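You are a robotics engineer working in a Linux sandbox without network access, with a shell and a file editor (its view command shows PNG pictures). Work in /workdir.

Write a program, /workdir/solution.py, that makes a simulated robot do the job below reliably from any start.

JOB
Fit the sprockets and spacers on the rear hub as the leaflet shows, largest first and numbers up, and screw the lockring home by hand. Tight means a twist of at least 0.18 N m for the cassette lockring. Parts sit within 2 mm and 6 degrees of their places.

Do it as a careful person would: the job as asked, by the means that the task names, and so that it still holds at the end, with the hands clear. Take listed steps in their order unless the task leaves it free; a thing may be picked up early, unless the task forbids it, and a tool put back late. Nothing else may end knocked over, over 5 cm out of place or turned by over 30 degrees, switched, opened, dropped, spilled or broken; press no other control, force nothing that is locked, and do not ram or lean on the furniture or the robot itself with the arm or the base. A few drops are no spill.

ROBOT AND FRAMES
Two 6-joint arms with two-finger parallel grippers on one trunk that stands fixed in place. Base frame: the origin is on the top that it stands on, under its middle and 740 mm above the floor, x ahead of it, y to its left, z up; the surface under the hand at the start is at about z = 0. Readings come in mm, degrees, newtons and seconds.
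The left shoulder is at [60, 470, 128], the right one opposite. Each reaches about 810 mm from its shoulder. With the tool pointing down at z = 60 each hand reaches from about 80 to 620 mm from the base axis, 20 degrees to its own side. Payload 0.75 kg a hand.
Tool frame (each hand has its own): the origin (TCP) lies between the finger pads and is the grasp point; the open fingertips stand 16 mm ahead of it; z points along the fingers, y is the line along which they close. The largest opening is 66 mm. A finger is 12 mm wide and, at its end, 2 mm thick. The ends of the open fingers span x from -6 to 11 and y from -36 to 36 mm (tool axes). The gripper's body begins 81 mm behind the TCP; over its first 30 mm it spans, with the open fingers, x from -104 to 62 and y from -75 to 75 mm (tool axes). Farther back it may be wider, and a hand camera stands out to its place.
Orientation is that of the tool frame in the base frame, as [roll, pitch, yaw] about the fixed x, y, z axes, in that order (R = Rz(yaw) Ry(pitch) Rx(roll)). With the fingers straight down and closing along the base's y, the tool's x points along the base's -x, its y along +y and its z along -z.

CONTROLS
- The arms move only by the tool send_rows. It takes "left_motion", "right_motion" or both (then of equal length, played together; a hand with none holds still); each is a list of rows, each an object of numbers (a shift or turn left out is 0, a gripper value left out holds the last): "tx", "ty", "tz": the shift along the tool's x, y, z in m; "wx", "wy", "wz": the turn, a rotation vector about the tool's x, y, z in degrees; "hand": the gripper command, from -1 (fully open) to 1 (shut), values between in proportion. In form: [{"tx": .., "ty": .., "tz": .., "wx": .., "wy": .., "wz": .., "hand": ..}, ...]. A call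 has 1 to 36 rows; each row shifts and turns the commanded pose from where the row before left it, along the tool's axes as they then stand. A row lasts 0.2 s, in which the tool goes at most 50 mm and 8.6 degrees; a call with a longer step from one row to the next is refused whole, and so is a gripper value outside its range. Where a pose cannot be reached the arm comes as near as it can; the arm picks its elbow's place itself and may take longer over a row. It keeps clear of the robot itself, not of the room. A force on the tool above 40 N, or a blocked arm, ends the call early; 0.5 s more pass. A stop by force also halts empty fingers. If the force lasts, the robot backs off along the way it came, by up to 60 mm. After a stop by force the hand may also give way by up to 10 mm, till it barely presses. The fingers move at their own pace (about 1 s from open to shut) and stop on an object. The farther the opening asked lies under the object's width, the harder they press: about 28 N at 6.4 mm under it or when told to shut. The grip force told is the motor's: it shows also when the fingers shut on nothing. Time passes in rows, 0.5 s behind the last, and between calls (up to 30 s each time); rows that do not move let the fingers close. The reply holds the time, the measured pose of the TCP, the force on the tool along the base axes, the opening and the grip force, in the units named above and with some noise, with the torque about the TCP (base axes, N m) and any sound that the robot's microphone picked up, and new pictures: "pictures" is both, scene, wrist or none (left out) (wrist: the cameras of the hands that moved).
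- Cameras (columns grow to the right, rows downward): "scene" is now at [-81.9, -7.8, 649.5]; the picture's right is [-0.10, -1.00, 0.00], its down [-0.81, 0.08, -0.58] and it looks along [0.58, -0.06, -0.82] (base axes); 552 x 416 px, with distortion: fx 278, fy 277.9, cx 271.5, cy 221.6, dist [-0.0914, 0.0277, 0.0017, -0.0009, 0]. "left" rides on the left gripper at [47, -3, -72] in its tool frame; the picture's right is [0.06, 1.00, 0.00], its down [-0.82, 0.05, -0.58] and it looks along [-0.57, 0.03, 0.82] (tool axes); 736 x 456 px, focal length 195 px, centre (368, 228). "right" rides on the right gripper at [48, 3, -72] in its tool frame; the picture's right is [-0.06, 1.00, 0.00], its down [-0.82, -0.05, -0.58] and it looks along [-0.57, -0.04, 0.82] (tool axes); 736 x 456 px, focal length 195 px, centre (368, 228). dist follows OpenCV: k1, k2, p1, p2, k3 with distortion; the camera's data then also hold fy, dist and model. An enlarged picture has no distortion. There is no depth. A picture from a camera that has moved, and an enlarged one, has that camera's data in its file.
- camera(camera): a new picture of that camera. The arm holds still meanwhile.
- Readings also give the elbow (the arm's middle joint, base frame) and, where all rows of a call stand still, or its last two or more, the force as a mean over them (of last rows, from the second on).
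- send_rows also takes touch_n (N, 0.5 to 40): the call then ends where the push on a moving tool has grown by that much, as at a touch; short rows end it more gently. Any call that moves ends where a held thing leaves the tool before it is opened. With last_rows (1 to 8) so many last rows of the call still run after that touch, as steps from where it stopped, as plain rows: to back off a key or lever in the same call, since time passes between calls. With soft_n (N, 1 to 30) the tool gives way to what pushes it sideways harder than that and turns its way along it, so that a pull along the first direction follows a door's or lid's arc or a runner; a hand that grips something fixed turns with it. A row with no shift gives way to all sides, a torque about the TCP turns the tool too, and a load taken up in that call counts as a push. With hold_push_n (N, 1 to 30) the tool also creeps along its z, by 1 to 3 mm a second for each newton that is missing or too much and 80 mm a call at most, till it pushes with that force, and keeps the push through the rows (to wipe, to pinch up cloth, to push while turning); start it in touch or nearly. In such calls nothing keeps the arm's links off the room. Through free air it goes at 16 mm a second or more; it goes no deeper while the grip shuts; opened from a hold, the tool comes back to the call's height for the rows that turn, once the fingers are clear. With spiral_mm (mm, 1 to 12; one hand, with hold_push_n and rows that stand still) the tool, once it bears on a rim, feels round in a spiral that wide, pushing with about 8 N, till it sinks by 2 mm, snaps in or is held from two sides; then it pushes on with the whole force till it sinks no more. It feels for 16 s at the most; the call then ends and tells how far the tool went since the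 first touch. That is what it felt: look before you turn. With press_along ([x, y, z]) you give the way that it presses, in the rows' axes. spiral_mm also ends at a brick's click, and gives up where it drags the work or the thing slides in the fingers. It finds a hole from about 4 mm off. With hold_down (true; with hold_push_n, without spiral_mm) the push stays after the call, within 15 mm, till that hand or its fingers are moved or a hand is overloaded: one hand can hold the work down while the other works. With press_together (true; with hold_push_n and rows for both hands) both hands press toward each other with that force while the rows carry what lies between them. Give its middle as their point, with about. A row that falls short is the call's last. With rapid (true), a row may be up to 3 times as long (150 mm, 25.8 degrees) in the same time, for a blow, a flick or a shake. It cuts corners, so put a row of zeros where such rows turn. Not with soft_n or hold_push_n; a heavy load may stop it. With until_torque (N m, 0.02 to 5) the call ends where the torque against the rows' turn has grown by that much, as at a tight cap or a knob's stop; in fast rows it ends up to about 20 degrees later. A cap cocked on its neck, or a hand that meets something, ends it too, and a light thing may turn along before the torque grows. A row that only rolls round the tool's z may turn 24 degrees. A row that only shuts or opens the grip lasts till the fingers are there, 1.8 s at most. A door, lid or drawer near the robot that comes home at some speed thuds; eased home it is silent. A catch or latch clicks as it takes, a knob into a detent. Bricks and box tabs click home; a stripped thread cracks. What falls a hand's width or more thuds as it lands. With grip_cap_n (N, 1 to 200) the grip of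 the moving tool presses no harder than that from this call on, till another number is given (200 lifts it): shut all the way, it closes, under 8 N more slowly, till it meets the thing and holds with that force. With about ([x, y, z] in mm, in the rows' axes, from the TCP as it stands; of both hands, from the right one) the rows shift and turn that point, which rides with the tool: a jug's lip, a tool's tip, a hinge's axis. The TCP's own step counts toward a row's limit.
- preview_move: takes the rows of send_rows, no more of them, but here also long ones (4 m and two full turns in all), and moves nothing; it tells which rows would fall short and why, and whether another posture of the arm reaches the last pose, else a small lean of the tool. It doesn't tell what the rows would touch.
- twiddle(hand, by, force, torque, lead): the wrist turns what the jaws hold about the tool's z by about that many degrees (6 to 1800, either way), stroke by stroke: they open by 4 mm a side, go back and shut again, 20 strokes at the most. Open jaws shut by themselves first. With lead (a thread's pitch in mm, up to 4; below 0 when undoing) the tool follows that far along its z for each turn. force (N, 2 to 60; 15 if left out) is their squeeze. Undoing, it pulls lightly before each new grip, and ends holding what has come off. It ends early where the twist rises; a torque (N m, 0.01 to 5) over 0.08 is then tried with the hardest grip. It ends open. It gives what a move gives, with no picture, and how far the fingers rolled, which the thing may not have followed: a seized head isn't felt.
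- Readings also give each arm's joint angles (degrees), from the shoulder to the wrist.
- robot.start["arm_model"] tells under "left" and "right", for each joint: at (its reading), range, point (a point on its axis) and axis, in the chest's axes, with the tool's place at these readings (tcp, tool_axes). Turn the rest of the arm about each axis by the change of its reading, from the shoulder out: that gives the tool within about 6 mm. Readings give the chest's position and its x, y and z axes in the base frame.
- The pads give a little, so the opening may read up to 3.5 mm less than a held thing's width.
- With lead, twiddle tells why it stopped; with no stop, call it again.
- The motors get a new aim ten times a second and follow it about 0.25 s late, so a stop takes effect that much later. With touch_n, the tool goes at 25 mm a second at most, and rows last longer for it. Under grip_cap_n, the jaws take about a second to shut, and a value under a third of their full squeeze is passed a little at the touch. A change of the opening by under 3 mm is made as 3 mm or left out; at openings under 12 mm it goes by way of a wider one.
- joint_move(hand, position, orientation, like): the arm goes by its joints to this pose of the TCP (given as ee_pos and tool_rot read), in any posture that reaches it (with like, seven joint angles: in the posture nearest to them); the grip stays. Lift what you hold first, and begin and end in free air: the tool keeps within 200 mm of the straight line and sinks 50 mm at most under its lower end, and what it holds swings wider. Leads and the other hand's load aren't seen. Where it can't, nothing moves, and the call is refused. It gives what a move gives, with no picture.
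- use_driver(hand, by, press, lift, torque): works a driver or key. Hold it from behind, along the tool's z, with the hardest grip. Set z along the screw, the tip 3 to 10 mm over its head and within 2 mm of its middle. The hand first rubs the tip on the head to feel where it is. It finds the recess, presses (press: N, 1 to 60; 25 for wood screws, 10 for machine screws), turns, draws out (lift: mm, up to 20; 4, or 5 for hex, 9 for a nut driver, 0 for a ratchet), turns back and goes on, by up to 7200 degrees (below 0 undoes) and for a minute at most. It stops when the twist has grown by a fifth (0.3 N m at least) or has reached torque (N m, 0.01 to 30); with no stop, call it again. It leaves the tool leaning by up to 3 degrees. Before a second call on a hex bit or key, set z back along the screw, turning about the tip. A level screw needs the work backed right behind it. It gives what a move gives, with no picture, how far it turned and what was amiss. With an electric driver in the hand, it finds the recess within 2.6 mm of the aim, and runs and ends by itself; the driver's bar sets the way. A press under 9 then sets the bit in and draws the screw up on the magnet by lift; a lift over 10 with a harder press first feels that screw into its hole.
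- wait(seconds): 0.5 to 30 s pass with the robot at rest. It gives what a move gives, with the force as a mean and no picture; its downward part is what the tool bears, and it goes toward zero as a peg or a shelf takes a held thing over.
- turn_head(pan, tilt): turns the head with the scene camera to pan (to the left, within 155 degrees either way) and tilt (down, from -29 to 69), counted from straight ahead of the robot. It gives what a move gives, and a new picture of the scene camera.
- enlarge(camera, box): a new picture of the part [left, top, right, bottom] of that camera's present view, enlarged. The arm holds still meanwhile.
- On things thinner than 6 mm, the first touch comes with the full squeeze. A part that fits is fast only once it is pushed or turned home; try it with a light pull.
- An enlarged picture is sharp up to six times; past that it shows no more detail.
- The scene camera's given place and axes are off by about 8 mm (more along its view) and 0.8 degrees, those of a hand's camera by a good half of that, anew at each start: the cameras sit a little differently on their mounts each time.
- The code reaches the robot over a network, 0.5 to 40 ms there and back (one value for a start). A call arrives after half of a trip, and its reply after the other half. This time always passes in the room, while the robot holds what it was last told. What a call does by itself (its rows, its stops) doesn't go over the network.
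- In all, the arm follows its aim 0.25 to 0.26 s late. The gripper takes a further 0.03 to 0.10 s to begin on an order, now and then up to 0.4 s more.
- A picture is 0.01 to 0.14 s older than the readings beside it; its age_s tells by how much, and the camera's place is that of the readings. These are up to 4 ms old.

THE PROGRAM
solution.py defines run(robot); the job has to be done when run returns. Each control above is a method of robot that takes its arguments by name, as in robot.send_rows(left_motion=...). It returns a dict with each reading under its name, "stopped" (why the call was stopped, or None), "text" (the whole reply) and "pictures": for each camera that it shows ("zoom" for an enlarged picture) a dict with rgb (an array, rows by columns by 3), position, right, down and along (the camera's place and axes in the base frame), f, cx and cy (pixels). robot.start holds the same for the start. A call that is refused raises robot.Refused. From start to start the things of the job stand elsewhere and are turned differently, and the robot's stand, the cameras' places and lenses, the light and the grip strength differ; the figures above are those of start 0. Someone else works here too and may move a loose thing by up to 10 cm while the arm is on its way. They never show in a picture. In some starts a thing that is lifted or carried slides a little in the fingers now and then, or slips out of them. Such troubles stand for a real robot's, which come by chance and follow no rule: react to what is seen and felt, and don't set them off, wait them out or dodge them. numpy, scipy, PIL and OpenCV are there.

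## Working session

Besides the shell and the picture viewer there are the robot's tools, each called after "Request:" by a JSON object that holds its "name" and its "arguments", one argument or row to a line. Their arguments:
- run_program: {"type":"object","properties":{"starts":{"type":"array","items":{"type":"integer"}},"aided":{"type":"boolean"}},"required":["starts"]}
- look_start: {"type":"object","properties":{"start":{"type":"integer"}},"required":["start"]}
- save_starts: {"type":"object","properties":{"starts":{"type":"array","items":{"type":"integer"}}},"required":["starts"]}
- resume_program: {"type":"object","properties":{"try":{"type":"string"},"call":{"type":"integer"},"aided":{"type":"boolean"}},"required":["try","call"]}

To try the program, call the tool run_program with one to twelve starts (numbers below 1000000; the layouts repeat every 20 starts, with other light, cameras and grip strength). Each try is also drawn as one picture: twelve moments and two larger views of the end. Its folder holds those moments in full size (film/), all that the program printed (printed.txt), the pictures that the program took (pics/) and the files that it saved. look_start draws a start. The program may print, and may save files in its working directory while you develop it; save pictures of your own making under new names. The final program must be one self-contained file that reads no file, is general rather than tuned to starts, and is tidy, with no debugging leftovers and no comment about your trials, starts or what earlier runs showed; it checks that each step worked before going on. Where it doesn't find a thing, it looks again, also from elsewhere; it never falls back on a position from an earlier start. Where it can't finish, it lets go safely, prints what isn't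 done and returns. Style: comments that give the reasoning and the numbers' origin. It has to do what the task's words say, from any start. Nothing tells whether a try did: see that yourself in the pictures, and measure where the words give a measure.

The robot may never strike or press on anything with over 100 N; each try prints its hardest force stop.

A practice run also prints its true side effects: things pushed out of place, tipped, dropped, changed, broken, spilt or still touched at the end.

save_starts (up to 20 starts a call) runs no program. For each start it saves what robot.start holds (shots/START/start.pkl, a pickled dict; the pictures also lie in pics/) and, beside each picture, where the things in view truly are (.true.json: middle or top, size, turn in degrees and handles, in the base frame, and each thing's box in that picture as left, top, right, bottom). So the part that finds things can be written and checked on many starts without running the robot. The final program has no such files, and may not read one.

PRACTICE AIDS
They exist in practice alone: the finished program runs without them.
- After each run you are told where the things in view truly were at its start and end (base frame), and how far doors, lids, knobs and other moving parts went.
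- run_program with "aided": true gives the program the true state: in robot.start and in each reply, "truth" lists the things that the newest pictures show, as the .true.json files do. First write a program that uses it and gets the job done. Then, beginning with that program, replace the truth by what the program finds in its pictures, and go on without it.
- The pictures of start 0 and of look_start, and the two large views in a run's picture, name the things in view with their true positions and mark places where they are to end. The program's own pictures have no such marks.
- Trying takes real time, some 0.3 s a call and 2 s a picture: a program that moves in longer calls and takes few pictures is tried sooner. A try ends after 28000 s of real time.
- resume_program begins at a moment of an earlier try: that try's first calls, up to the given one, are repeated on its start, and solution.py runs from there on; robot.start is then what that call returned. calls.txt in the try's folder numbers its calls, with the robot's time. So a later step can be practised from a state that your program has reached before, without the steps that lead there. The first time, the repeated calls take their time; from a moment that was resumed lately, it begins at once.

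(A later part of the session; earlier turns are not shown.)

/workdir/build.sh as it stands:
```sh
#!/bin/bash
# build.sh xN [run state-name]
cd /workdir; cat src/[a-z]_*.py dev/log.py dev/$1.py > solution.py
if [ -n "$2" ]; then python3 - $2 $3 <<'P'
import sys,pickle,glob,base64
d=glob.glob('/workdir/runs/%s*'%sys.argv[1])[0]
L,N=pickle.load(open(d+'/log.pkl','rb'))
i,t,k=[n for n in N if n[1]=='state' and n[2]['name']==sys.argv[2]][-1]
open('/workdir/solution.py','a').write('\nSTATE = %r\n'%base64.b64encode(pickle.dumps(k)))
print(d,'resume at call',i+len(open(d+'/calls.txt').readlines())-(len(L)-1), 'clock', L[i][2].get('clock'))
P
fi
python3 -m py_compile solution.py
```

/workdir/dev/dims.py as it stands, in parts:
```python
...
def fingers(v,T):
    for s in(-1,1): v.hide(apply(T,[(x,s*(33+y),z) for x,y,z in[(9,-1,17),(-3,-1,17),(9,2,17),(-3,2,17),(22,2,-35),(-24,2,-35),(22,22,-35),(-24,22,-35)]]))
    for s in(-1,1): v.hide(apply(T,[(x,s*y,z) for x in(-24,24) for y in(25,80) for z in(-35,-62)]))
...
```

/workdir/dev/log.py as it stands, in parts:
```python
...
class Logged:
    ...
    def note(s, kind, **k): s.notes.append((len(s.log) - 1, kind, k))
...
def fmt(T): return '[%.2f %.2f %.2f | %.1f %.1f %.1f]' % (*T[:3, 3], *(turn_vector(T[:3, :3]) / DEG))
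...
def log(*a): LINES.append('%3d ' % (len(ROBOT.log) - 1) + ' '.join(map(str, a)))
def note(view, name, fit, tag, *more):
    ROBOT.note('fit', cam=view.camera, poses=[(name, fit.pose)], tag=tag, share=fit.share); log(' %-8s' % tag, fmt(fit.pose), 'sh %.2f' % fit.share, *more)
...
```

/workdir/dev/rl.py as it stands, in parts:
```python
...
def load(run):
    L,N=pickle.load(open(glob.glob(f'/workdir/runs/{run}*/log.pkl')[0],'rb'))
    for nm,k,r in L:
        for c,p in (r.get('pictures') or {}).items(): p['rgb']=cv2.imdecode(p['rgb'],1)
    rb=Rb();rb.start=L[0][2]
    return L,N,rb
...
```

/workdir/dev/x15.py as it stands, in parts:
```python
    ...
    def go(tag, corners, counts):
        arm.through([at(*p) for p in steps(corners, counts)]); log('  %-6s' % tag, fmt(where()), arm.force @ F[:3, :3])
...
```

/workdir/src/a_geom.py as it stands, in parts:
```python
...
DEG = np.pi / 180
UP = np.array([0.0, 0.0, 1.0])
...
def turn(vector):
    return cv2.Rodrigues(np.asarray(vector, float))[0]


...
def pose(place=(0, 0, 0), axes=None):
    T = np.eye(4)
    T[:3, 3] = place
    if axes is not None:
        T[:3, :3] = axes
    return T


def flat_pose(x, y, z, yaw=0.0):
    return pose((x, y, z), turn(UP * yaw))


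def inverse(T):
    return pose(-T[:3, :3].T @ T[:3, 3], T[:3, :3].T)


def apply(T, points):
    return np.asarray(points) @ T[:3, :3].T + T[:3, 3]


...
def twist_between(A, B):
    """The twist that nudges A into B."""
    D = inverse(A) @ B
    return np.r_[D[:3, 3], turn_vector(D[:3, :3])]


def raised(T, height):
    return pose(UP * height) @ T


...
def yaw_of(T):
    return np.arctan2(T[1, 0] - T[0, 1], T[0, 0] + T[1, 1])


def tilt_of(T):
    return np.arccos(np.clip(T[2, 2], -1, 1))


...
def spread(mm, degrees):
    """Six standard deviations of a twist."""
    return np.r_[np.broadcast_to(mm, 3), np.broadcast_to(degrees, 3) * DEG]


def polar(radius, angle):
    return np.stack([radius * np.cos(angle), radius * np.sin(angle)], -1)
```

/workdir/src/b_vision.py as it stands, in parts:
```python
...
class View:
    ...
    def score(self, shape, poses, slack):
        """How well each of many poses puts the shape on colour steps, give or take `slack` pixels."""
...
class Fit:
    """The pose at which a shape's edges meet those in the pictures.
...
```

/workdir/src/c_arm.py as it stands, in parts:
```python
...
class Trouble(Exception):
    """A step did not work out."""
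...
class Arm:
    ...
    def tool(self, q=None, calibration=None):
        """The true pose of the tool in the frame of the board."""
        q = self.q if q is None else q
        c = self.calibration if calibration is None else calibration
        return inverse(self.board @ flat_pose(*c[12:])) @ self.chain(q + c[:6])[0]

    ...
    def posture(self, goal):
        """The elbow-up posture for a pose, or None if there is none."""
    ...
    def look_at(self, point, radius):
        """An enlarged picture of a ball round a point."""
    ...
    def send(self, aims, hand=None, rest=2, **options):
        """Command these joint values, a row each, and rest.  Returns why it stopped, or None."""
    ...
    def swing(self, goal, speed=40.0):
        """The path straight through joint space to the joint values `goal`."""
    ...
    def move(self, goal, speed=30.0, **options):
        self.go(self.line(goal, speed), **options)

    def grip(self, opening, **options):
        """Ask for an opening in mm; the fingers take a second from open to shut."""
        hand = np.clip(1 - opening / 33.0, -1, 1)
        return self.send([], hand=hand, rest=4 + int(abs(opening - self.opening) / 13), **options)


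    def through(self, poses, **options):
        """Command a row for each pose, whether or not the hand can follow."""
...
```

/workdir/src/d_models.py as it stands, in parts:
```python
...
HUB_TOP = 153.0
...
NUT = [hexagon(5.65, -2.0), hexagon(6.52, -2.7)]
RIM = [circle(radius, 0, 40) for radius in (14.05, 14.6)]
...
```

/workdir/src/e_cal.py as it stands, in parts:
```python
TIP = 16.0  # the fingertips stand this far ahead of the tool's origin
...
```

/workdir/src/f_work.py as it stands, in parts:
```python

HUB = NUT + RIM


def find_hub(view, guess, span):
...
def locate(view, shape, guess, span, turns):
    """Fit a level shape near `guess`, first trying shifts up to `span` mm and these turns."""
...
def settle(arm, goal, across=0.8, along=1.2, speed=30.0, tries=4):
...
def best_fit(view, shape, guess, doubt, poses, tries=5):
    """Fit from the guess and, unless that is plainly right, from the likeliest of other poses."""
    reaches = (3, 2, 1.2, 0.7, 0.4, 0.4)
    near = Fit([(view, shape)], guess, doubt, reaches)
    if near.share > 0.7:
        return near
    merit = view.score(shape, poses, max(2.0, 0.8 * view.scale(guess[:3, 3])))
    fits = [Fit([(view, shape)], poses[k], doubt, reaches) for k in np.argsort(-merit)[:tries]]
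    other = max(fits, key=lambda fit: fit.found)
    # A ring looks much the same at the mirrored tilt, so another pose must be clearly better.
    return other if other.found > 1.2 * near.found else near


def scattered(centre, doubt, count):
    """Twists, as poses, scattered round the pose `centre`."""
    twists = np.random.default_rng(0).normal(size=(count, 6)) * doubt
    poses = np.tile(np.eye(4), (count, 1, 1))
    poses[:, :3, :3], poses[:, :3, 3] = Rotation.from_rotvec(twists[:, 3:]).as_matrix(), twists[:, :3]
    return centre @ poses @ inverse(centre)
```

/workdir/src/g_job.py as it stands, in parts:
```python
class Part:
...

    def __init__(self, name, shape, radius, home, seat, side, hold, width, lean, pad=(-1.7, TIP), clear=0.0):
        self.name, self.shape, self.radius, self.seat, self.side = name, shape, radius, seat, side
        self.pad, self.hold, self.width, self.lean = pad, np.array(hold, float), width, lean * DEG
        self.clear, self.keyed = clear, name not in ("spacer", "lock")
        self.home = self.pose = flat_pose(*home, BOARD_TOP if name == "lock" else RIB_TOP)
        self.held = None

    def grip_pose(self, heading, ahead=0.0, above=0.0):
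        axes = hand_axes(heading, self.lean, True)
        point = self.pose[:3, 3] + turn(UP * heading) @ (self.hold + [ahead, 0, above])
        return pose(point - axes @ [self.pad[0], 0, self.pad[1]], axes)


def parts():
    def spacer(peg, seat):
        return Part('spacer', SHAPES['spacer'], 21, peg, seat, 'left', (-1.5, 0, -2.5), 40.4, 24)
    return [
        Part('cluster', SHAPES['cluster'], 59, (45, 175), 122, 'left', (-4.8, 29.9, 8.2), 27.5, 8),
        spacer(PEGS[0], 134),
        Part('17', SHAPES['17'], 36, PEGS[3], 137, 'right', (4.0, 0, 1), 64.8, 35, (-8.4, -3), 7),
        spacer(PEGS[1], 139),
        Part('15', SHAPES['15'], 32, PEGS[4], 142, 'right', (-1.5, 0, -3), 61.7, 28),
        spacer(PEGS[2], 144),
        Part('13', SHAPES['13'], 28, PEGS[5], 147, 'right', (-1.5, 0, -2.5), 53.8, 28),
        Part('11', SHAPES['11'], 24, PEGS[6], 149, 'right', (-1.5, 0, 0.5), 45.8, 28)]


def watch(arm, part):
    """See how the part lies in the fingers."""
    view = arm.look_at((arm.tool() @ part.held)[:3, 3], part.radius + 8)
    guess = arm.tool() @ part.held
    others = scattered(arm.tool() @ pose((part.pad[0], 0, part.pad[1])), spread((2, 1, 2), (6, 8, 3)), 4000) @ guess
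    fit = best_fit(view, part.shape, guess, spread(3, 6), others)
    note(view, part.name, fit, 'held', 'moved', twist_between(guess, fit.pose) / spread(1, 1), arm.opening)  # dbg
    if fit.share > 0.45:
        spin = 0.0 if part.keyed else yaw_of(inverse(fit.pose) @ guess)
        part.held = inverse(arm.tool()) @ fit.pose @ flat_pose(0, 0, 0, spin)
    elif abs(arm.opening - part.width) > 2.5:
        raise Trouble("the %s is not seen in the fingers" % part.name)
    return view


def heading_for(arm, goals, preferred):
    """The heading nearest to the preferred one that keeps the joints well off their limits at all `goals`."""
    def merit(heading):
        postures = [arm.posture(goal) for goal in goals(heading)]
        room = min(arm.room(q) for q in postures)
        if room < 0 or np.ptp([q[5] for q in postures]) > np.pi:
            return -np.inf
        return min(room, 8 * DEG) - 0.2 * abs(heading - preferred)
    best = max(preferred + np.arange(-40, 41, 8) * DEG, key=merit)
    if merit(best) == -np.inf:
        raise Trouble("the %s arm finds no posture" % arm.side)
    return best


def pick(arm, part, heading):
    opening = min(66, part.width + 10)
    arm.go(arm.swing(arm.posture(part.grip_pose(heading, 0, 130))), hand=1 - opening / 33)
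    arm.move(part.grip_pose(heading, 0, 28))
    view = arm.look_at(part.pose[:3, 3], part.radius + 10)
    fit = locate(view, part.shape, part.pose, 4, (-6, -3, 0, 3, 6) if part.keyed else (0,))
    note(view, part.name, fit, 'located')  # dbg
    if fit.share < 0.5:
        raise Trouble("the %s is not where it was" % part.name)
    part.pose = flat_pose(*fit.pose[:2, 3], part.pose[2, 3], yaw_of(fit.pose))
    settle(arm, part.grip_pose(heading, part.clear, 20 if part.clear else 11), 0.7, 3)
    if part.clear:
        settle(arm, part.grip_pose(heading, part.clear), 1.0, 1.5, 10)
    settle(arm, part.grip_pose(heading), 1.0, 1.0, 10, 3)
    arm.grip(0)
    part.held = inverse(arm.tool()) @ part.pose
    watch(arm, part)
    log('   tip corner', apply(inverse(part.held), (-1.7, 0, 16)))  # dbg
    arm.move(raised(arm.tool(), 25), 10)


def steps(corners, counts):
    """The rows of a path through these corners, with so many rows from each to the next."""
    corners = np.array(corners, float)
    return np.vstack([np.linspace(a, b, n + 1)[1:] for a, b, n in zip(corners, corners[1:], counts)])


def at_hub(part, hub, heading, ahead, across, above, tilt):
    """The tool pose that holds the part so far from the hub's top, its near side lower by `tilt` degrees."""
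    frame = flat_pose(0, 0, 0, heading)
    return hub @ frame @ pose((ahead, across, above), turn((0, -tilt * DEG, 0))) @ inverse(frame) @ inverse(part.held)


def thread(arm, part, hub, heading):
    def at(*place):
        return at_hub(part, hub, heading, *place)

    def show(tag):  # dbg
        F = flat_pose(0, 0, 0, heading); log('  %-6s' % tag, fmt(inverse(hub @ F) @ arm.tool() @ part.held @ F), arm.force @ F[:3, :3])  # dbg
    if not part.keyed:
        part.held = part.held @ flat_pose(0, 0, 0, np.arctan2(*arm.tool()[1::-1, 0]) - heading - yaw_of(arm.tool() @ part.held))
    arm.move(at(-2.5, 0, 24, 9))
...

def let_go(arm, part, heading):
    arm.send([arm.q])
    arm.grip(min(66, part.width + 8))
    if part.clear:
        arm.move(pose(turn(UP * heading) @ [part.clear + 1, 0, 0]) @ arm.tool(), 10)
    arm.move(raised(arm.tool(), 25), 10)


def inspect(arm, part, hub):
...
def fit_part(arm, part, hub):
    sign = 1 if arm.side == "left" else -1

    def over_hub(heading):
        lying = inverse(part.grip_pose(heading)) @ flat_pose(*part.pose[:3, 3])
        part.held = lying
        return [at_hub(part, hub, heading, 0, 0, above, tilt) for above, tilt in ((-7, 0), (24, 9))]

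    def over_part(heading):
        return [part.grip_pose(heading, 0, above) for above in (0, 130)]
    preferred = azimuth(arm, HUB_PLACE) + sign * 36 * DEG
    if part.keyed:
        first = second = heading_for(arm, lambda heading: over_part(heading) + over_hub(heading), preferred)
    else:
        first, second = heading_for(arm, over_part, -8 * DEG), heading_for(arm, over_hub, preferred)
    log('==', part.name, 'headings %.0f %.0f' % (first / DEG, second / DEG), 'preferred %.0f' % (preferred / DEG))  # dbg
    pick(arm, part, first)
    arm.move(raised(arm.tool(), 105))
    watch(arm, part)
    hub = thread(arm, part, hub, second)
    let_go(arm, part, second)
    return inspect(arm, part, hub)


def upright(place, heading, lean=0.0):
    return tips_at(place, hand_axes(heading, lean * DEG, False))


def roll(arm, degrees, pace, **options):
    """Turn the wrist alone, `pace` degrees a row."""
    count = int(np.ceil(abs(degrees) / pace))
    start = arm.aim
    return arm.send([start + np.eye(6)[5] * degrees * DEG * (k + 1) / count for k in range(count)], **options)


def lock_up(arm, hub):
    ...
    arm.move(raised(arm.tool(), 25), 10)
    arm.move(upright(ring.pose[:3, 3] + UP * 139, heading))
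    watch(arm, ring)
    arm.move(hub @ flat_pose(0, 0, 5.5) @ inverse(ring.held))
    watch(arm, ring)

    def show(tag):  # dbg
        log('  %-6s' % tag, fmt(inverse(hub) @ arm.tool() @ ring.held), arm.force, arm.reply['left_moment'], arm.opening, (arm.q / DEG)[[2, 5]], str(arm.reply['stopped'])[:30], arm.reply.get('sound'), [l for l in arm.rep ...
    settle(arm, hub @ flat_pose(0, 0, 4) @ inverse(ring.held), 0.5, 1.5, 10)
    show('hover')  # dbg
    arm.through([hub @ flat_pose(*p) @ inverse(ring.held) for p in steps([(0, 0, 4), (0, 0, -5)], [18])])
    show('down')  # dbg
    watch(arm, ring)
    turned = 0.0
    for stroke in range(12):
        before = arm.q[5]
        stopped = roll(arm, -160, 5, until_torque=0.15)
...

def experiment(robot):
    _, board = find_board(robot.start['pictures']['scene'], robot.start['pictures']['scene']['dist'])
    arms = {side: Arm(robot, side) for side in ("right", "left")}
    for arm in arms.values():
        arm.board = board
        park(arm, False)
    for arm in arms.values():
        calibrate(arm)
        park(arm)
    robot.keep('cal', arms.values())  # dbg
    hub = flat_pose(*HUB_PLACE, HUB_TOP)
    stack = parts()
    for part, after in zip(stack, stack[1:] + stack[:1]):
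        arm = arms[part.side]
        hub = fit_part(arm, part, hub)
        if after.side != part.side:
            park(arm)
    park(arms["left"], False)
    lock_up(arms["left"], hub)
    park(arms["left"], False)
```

```bash
cd /workdir; grep -h ' RES ' runs/032*/lines.txt | awk '{k=$3" f>1:"($5>1)" d"$6" v"$8; n[k]++; s[k]+=($10<-1.2)} END{for(k in n) print k, s[k]"/"n[k]}' | sort; for r in 0 11 2 7; do echo "start $r"; grep -B0 'held' runs/032_start$r/lines.txt | sed 's/.*moved \[//; s/\]//' | awk '{m=sqrt($1^2+$2^2+$3^2); if(m>1.3) print NR,$0}' | head -8; done; grep -B7 'RES 13.* -5.0 .* \(-0\|0\|1\)\.[0-9] [0-9.]*$' runs/032_start{11,7,0}/lines.txt | grep -v 'held\|^--$' | cut -c14-120 | head -60
```

```text
13 f>1:0 d-2.5 v0.0 7/11
13 f>1:0 d-2.5 v1.0 9/11
13 f>1:0 d-5.0 v0.0 5/8
13 f>1:0 d-5.0 v1.0 6/7
13 f>1:1 d-2.5 v0.0 11/13
13 f>1:1 d-2.5 v1.0 8/13
13 f>1:1 d-5.0 v0.0 12/16
13 f>1:1 d-5.0 v1.0 9/10
cluster f>1:0 d-2.5 v0.0 4/12
cluster f>1:0 d-2.5 v1.0 10/12
cluster f>1:0 d-5.0 v0.0 1/7
cluster f>1:0 d-5.0 v1.0 7/9
cluster f>1:1 d-2.5 v0.0 11/20
cluster f>1:1 d-2.5 v1.0 14/21
cluster f>1:1 d-5.0 v0.0 19/22
cluster f>1:1 d-5.0 v1.0 22/26
start 0
97  1.1   0.96  1.18 -1.13 -0.08  0.95 27.7
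181  0.72  0.36 -3.83  1.96 -2.42  0.11 27.4
185 372 TROUBLE the left arm was stopped: stopped in row 6 (left hand): the held thing left the tool; the commanded pose is now the measured one
start 11
193  0.19  0.64 -2.21  2.78 -0.91  0.29 27.3
start 2
93  0.16  1.28  0.47  0.08 -0.01 -0.3  27.8
153  0.8   0.17 -1.96  1.15 -3.19 -0.13 27.8
start 7
49  3.06  1.85 -0.3  -0.81  0.7   0.4  53.7
101  1.21 -0.68 -0.12 -2.44 -4.72  2.5  26.9
t7/lines.txt- 56 -- 13 9 3.2 -5.0 0.0 1.0
t7/lines.txt- 58  hub      [30.22 1.16 152.99 | -0.0 0.0 0.0] sh 0.93
t7/lines.txt- 59   slide  [0.46 1.76 0.84 | 0.1 -9.4 0.2] [-14.53 -11.02   5.3 ]
t7/lines.txt- 60   level  [4.17 1.76 0.23 | 0.1 -0.6 0.6] [-4.95 -5.76  0.8 ]
t7/lines.txt- 61   push   [2.34 0.23 -0.09 | 0.4 -0.5 0.6] [-0.61 -0.8   0.9 ]
t7/lines.txt: 62 RES 13 9 3.2 -5.0 0.0 1.0 0.2 0.3 8.4
t7/lines.txt-105 -- 13 5 2.0 -5.0 1.5 0.0
t7/lines.txt-107  hub      [29.86 0.58 152.99 | -0.0 -0.0 0.0] sh 0.50
t7/lines.txt-108   slide  [-0.22 2.60 0.41 | 0.3 -5.6 0.5] [-1.91 -0.82  3.4 ]
t7/lines.txt-109   level  [1.70 2.90 0.71 | 0.1 -0.8 0.6] [-2.67 -2.82  2.1 ]
t7/lines.txt-110   push   [0.55 1.85 0.35 | 0.0 -0.6 0.2] [-0.12 -1.34  0.1 ]
t7/lines.txt:111 RES 13 5 2.0 -5.0 1.5 0.0 0.7 0.5 0.1
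t7/lines.txt-156 -- 13 9 0.8 -5.0 0.0 1.0
t7/lines.txt-158  hub      [30.59 1.18 152.99 | -0.0 0.0 -0.0] sh 0.55
t7/lines.txt-159   slide  [-1.21 1.13 0.27 | 0.6 -9.9 0.1] [-12.61  -9.62   6.5 ]
t7/lines.txt-160   level  [-1.20 -0.31 -0.77 | 0.5 -0.5 -0.3] [-4.21 -1.87 -0.4 ]
t7/lines.txt-161   push   [-1.17 -0.30 -0.73 | 0.5 -0.6 -0.2] [-9.79 -7.71  2.6 ]
t7/lines.txt:162 RES 13 9 0.8 -5.0 0.0 1.0 -0.8 -0.1 4.5
t0/lines.txt- 32 -- 13 7 2.0 -5.0 0.0 0.0
t0/lines.txt- 34  hub      [29.29 -0.05 152.99 | -0.0 0.0 -0.0] sh 0.69
t0/lines.txt- 35   slide  [-0.44 1.35 0.25 | -0.1 -7.1 -0.1] [-11.61  -8.76   1.6 ]
t0/lines.txt- 36   level  [2.29 2.39 0.09 | 0.3 -0.3 0.4] [-7.3  -6.26 -0.2 ]
t0/lines.txt- 37   push   [1.47 1.64 0.17 | 0.5 -0.6 0.1] [-0.77 -0.88  0.3 ]
t0/lines.txt: 38 RES 13 7 2.0 -5.0 0.0 0.0 0.1 0.2 2.7
t0/lines.txt-109 -- 13 5 0.8 -5.0 1.5 0.0
t0/lines.txt-111  hub      [30.03 1.18 152.99 | -0.0 -0.0 0.1] sh 0.56
t0/lines.txt-112   slide  [-1.45 1.46 0.44 | 0.5 -5.5 0.2] [0.65 0.82 4.3 ]
t0/lines.txt-113   level  [-0.85 1.56 0.07 | 0.5 -0.6 0.6] [-7.61 -3.78  0.5 ]
t0/lines.txt-114   push   [-1.03 1.01 0.02 | 0.6 -0.4 0.2] [-5.27 -4.38 -2.8 ]
t0/lines.txt:115 RES 13 5 0.8 -5.0 1.5 0.0 0.1 -0.0 0.5
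t0/lines.txt-116 -- 13 9 3.2 -5.0 0.0 0.0
t0/lines.txt-118  hub      [30.01 0.88 152.99 | -0.0 0.0 0.2] sh 0.72
t0/lines.txt-119   slide  [-0.07 1.24 0.29 | 0.3 -9.7 -0.1] [-11.09  -8.53   4.7 ]
t0/lines.txt-120   level  [2.61 1.79 0.21 | 0.4 -0.5 0.3] [-6.39 -6.41  0.1 ]
t0/lines.txt-121   push   [1.32 0.14 -0.64 | 0.6 -0.7 -0.1] [-1.9  -2.91 -1.7 ]
t0/lines.txt:122 RES 13 9 3.2 -5.0 0.0 0.0 0.2 -0.6 4.9
t0/lines.txt-179 -- 13 5 0.8 -5.0 1.5 0.0
t0/lines.txt-181  hub      [30.43 1.33 152.99 | -0.0 0.0 0.2] sh 0.71
t0/lines.txt-182   slide  [-0.98 1.13 0.29 | -0.1 -5.3 0.4] [-3.08 -0.72  4.  ]
t0/lines.txt-183   level  [-0.08 0.88 0.12 | 0.0 -0.6 0.4] [-5.41 -5.29  0.7 ]
t0/lines.txt-184   push   [-0.85 -0.35 -0.01 | 0.1 -0.5 0.1] [-1.16 -2.12 -3.3 ]
t0/lines.txt:185 RES 13 5 0.8 -5.0 1.5 0.0 0.1 0.0 0.0
```

```bash
cd /workdir; for p in 13 cluster; do grep -h " RES $p" runs/032*/lines.txt | awk '{printf "%.0f\n", $10*2}' | sort -n | uniq -c | awk '{printf "%.1f:%d ", $2/2,$1}'; echo; done; grep -h ' hub ' runs/032*/lines.txt | awk '{printf "%.1f\n",$NF}' | sort | uniq -c | tr '\n' ' '; python3 - <<'E'
exec(open('/workdir/dev/rl.py').read())
L,N,rb=load('031_start11')
print(L[5][2]['text'][:900]); print([k for k in L[5][2]])
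E
```

```text
-7.5:1 -7.0:1 -6.5:3 -6.0:5 -5.5:3 -5.0:6 -4.5:8 -4.0:9 -3.5:5 -3.0:11 -2.5:9 -2.0:3 -1.5:3 -1.0:1 -0.5:2 -0.0:7 0.0:4 0.5:3 1.0:4 1.5:1 
-6.5:3 -6.0:2 -5.5:3 -5.0:11 -4.5:9 -4.0:17 -3.5:15 -3.0:15 -2.5:4 -2.0:3 -1.5:6 -1.0:3 -0.0:2 0.0:3 0.5:7 1.0:24 1.5:2 
      1 0.1      17 0.2      30 0.3      32 0.4      55 0.5      25 0.6      27 0.7      26 0.8       5 0.9 clock: 12.2
left_ee_pos: [159.1, 222.1, 152.9]
left_tool_rot: [-179.7, -12.3, 170.8]
left_force: [1.8, -4.2, 1.7]
left_mean force: [2.63, -4.84, 1.36]
left_moment: [0.17, -0.01, -0.12]
left_opening: 65.9
left_gripper_force: 0.0
left_joint angles: [60.8, -10.7, 0.0, 117.3, 10.0, 81.0, 49.4]
left_elbow: [61.0, 467.0, 433.9]
right_ee_pos: [268.2, -281.2, 230.5]
right_tool_rot: [179.5, 20.4, -174.4]
right_force: [2.0, 2.2, 1.6]
right_mean force: [1.61, 2.56, 1.45]
right_moment: [-0.05, 0.11, -0.04]
right_opening: 65.9
right_gripper_force: 0.1
right_joint angles: [52.3, -24.9, 0.0, 116.3, -14.8, 74.5, 48.8]
right_elbow: [15.8, -526.9, 425.1]
left joints allow a turn about the tool's z of: [220.0, -120.0]
chest position: [-0.2, 0.3, 128.0]
chest axes: [[1.0, 0.0, 0.0], [0.0, 1.0, 0.0], [0.0, 0.0, 1.0]]
head pan, tilt: [11.8, 51.8]
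['stopped', 'text', 'clock', 'left_ee_pos', 'left_tool_rot', 'left_force', 'left_mean force', 'left_moment', 'left_opening', 'left_gripper_force', 'left_joint angles', 'left_elbow', 'right_ee_pos', 'right_tool_rot', 'right_force', 'right_mean force', 'right_moment', 'right_opening', 'right_gripper_force', 'right_joint angles', 'right_elbow', "left joints allow a turn about the tool's z of", 'chest position', 'chest axes', 'head pan, tilt', 'truth', 'pictures']
```

```bash
cd /workdir; cp -r src src_028; python3 - <<'E'
s=open('src/g_job.py').read()
a=s.index('def watch('); b=s.index('def heading_for(')
s=s[:a]+'''def watch(arm, part):
    """See how the part lies in the fingers."""
    guess = arm.tool() @ part.held
    view = arm.look_at(guess[:3, 3], part.radius + 8)
    others = scattered(arm.tool() @ pose((part.pad[0], 0, part.pad[1])), spread((2, 1, 2), (6, 8, 3)), 4000) @ guess
    fit = best_fit(view, part.shape, guess, spread(3, 6), others)
    if part.keyed and fit.share < 0.65:
        # Teeth fit nearly as well a whole tooth further round.
        fit = max([fit] + [Fit([(view, part.shape)], guess @ flat_pose(0, 0, 0, yaw * DEG), spread(3, 6), REACHES)
                           for yaw in (-16, -12, -8, -4, 4, 8, 12, 16)], key=lambda fit: fit.found)
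    note(view, part.name, fit, 'held', 'moved', twist_between(guess, fit.pose) / spread(1, 1), arm.opening)  # dbg
    if fit.share > 0.45:
        spin = 0.0 if part.keyed else yaw_of(inverse(fit.pose) @ guess)
        part.held = inverse(arm.tool()) @ fit.pose @ flat_pose(0, 0, 0, spin)
    elif abs(arm.opening - part.width) > 2.5:
        raise Trouble("the %s is not seen in the fingers" % part.name)
    return view


'''+s[b:]
a=s.index('def pick('); b=s.index('def steps(')
s=s[:a]+'''def pick(arm, part, heading):
    opening = min(66, part.width + 10)
    arm.go(arm.swing(arm.posture(part.grip_pose(heading, 0, 130))), hand=1 - opening / 33)
    for attempt in range(4):
        arm.move(part.grip_pose(heading, 0, 28))
        view = arm.look_at(part.pose[:3, 3], part.radius + 10)
        fit = locate(view, part.shape, part.pose, 4, np.arange(-9, 10, 3) if part.keyed else (0,))
        note(view, part.name, fit, 'located')  # dbg
        if fit.share < 0.5:
            raise Trouble("the %s is not where it was" % part.name)
        part.pose = flat_pose(*fit.pose[:2, 3], part.pose[2, 3], yaw_of(fit.pose))
        settle(arm, part.grip_pose(heading, part.clear, 20 if part.clear else 11), 0.7, 3)
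        if part.clear:
            settle(arm, part.grip_pose(heading, part.clear), 1.0, 1.5, 10)
        settle(arm, part.grip_pose(heading), 1.0, 1.0, 10, 1 if part.clear else 3)
        arm.grip(0)
        part.held = inverse(arm.tool()) @ part.pose
        watch(arm, part)
        lying = arm.tool() @ part.held
        depth = apply(lying, (0, 0, 0))[2] - part.pose[2, 3] - (arm.tool() - part.grip_pose(heading))[2, 3]
        log('   grip: lifted %.1f tilt %.1f depth %.1f' % (lying[2, 3] - part.pose[2, 3], tilt_of(lying) / DEG, depth), apply(inverse(part.grip_pose(heading)) @ arm.tool(), (0, 0, 0)))  # dbg
        if attempt == 3 or lying[2, 3] - part.pose[2, 3] < 1.8 and tilt_of(lying) < 4 * DEG and -1.8 < depth < part.spare:
            break
        let_go(arm, part, heading)
    arm.move(raised(arm.tool(), 25), 10)


'''+s[b:]
a=s.index('def thread('); b=s.index('def let_go(')
s=s[:a]+'''def see_hub(view, hub):
    steps = np.arange(-2.4, 2.5, 0.3)
    poses = np.array([flat_pose(x, y, 0) @ hub for x in steps for y in steps])
    fit = Fit([(view, NUT)], poses[view.score(NUT, poses, 1.0).argmax()], spread((0.5, 0.5, 0.1), (0.01, 0.01, 1)), (0.4, 0.3))
    note(view, 'hub', fit, 'hub')  # dbg
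    return flat_pose(*fit.pose[:2, 3], HUB_TOP) if fit.share > 0.35 else hub


def thread(arm, part, hub, heading):
    frame = flat_pose(0, 0, 0, heading)

    def at(*place):
        return at_hub(part, hub, heading, *place)

    def where():
        return inverse(hub @ frame) @ arm.tool() @ part.held @ frame

    def press(corners, counts):
        arm.through([at(ahead, across + side, above, tilt) for ahead, across, above, tilt in steps(corners, counts)])
        log('  press ', fmt(where()), arm.force @ frame[:3, :3], '%.1f' % side)  # dbg

    if not part.keyed:
        part.held = part.held @ flat_pose(0, 0, 0, np.arctan2(*arm.tool()[1::-1, 0]) - heading - yaw_of(arm.tool() @ part.held))
    arm.move(at(-2.8, 0, 24, 7))
    for attempt in range(5):
        log('  attempt', attempt)  # dbg
        arm.move(at(-2.8, 0, 9, 7), 10)
        hub = see_hub(watch(arm, part), hub)
        side, push = 0.0, 2.5 if part.name == "cluster" else 1.8
        press([(-2.8, 0, 9, 7), (-2.8, 0, -5, 7)], [7])
        side -= np.clip(where()[1, 3], -1.5, 1.5)
        press([(-2.8, 0, -5, 7), (push, 0, -6, 7)], [8])
        for _ in range(2):
            if abs(where()[1, 3]) > 0.7:
                side -= np.clip(1.3 * where()[1, 3], -2, 2)
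                press([(push, 0, -6, 7), (0, 0, -6, 7), (push, 0, -6, 7)], [3, 3])
        press([(push, 0, -6, 7), (push, 1, -6, 4.7), (push, -1, -6, 2.3), (push / 2, 0, -6, 0)], [3, 3, 3])
        for _ in range(2):
            side /= 2
            press([(push / 2, 0, -6, 0), (-1, 0, -6.5, 0), (0, 1, -7, 0), (0, -1, -7, 0), (0, 0, -7, 0)], [3, 2, 2, 2])
            watch(arm, part)
            if where()[2, 3] < -1.7:
                log('  on', fmt(where()))  # dbg
                return hub
            if where()[2, 3] > -0.5 and tilt_of(where()) < 2.5 * DEG:
                break
        lift_off(arm, part)
    raise Trouble("the %s does not go on" % part.name)


def lift_off(arm, part):
    """Lift the held part off the hub's top, rocking it if it has jammed there."""
    for rock in (0, 2, 3, 4):
        start = arm.tool() @ part.held
        arm.through([raised(start, 12 * t) @ pose(axes=turn(np.r_[polar(rock * DEG, 12 * t), 0])) @ inverse(part.held)
                     for t in np.linspace(0.1, 1, 10)])
        if (arm.tool() @ part.held)[2, 3] > HUB_TOP + 3:
            return
        watch(arm, part)
    raise Trouble("the %s sticks on the hub" % part.name)


def put_back(arm, part, heading):
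    arm.move(raised(arm.tool(), HUB_TOP + 25 - (arm.tool() @ part.held)[2, 3]))
    if not part.keyed:
        part.pose = part.pose @ flat_pose(0, 0, 0, heading + yaw_of(arm.tool() @ part.held) - np.arctan2(*arm.tool()[1::-1, 0]))
    for above in (130, 14):
        arm.move(raised(part.pose, above) @ inverse(part.held))
    watch(arm, part)
    settle(arm, raised(part.pose, 9) @ inverse(part.held), 0.5, 3, 10)
    arm.through([flat_pose(*p) @ part.pose @ inverse(part.held)
                 for p in steps([(0, 0, 9), (0, 0, 1), (1, 0, 0), (0, 1, 0), (-1, 0, -1), (0, -1, -1), (0, 0, -1)], [5, 2, 2, 2, 2, 2])])
    log('  put back', fmt(arm.tool() @ part.held))  # dbg
    let_go(arm, part, heading)
    part.pose = flat_pose(*part.pose[:3, 3])
    arm.move(raised(arm.tool(), 100))


'''+s[b:]
a=s.index('    pick(arm, part, first)'); b=s.index('def upright(')
s=s[:a]+'''    for attempt in range(3):
        pick(arm, part, first)
        arm.move(raised(arm.tool(), 105))
        watch(arm, part)
        try:
            hub = thread(arm, part, hub, second)
            break
        except Trouble as trouble:
            log('TROUBLE', trouble)  # dbg
            if attempt == 2 or "does not go on" not in str(trouble):
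                raise
            put_back(arm, part, first)
    let_go(arm, part, second)
    return inspect(arm, part, hub)


'''+s[b:]
a=s.index('    settle(arm, hub @ flat_pose(0, 0, 4) @ inverse(ring.held), 0.5, 1.5, 10)'); b=s.index('def experiment(')
s=s[:a]+'''    height, strained = HUB_TOP, 0
    for stroke in range(24):
        if height > HUB_TOP - 1.2:
            settle(arm, hub @ flat_pose(0, 0, 4) @ inverse(ring.held), 0.5, 1.5, 10)
            arm.through([hub @ flat_pose(*p) @ inverse(ring.held) for p in
                         steps([(0, 0, 4), (0, 0, -4), (1.5, 0, -5), (0, 1.5, -5), (-1.5, 0, -5), (0, -1.5, -5), (0, 0, -5)], [14, 2, 2, 2, 2, 2])])
            show('down')  # dbg
        end = arm.q[5] - 160 * DEG
        roll(arm, -160, 5, until_torque=0.15)
        show('turned')  # dbg
        twist = 0.0
        while arm.q[5] > end + 5 * DEG and twist < 0.4 and strained < 45:
            roll(arm, -4, 1, rest=3)
            twist = arm.reply['left_moment'][2]
            strained += 4 * (twist > 0.27)
            show('tight')  # dbg
        arm.send([arm.q])
        arm.grip(50)
        arm.move(raised(arm.tool(), 6), 10)
        roll(arm, (end - arm.aim[5]) / DEG + 160, 20)
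        view = arm.look_at(hub[:3, 3], 35)
        poses = np.array([flat_pose(*hub[:2, 3], z) for z in np.arange(146, 155, 1.0)])
        fit = Fit([(view, ring.shape)], poses[view.score(ring.shape, poses, 2).argmax()], spread((1, 1, 3), 2), (2, 1, .7, .4, .4))
        note(view, 'lock', fit, 'ring')  # dbg
        height = fit.pose[2, 3]
        if twist >= 0.4 or strained >= 45:
            break
        ring.pose = flat_pose(*fit.pose[:3, 3])
        settle(arm, upright(ring.pose[:3, 3] + UP * 10.5, heading), 0.7, 1.5, 10, 3)
        arm.grip(0)
        ring.held = inverse(arm.tool()) @ ring.pose
        show('grip'); log('    tips', apply(arm.tool(), (0, 0, TIP)))  # dbg
    else:
        raise Trouble("the lockring does not get tight")
    arm.move(upright(hub[:3, 3] + UP * 45 + [-20, 50, 0], heading))
    if height > 148.5:
        raise Trouble("the lockring is not home")


'''+s[b:]
s=s.replace("pad=(-1.7, TIP), clear=0.0):","pad=(-1.7, TIP), clear=0.0, spare=2.5):").replace("self.clear, self.keyed = clear,","self.clear, self.spare, self.keyed = clear, spare,")
s=s.replace("(4.0, 0, 1), 64.8, 35, (-8.4, -3), 7)","(4.5, 0, 1), 64.8, 35, (-8.4, -3), 7, 3.2)").replace("(-1.5, 0, 0.5), 45.8, 28)","(-1.5, 0, 0.5), 45.8, 28, spare=1.3)")
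open('src/g_job.py','w').write(s)
s=open('src/f_work.py').read()
s=s.replace("    reaches = (3, 2, 1.2, 0.7, 0.4, 0.4)\n","").replace("doubt, reaches)","doubt, REACHES)").replace("HUB = NUT + RIM\n","HUB = NUT + RIM\nREACHES = (3, 2, 1.2, 0.7, 0.4, 0.4)\n")
open('src/f_work.py','w').write(s)
E
cat > dev/stat.py <<'E'
import sys,glob,re
for d in sorted(sum([glob.glob(f'/workdir/runs/{r}*') for r in sys.argv[1:]],[])):
    T=open(d+'/lines.txt').read(); out=[]
    for b in T.split('== ')[1:]:
        name=b.split()[0]; mv=[[float(x) for x in m.split()] for m in re.findall(r'moved \[([^\]]*)\]',b.split(' grip: ')[-1])]
        n=b.count(' attempt ')+b.count(' down '); z=re.findall(r' on +\[\S+ \S+ (\S+)',b); g=b.count(' grip: ')
        sl=max([max(map(abs,m[:3])) for m in mv[:2]] or [0])
        out.append('%s:%s%d(%s)%s%s'%(name[:2],'g%d,'%g if g>1 else '',n,z[-1][:4] if z else b.count(' turned '),'!%.1f'%sl if sl>.9 else '','T'*b.count('TROUBLE')))
    print(d[14:],' '.join(out),T.strip().split('\n')[-1][4:70])
E
./build.sh none
```

```text
(no output)
```

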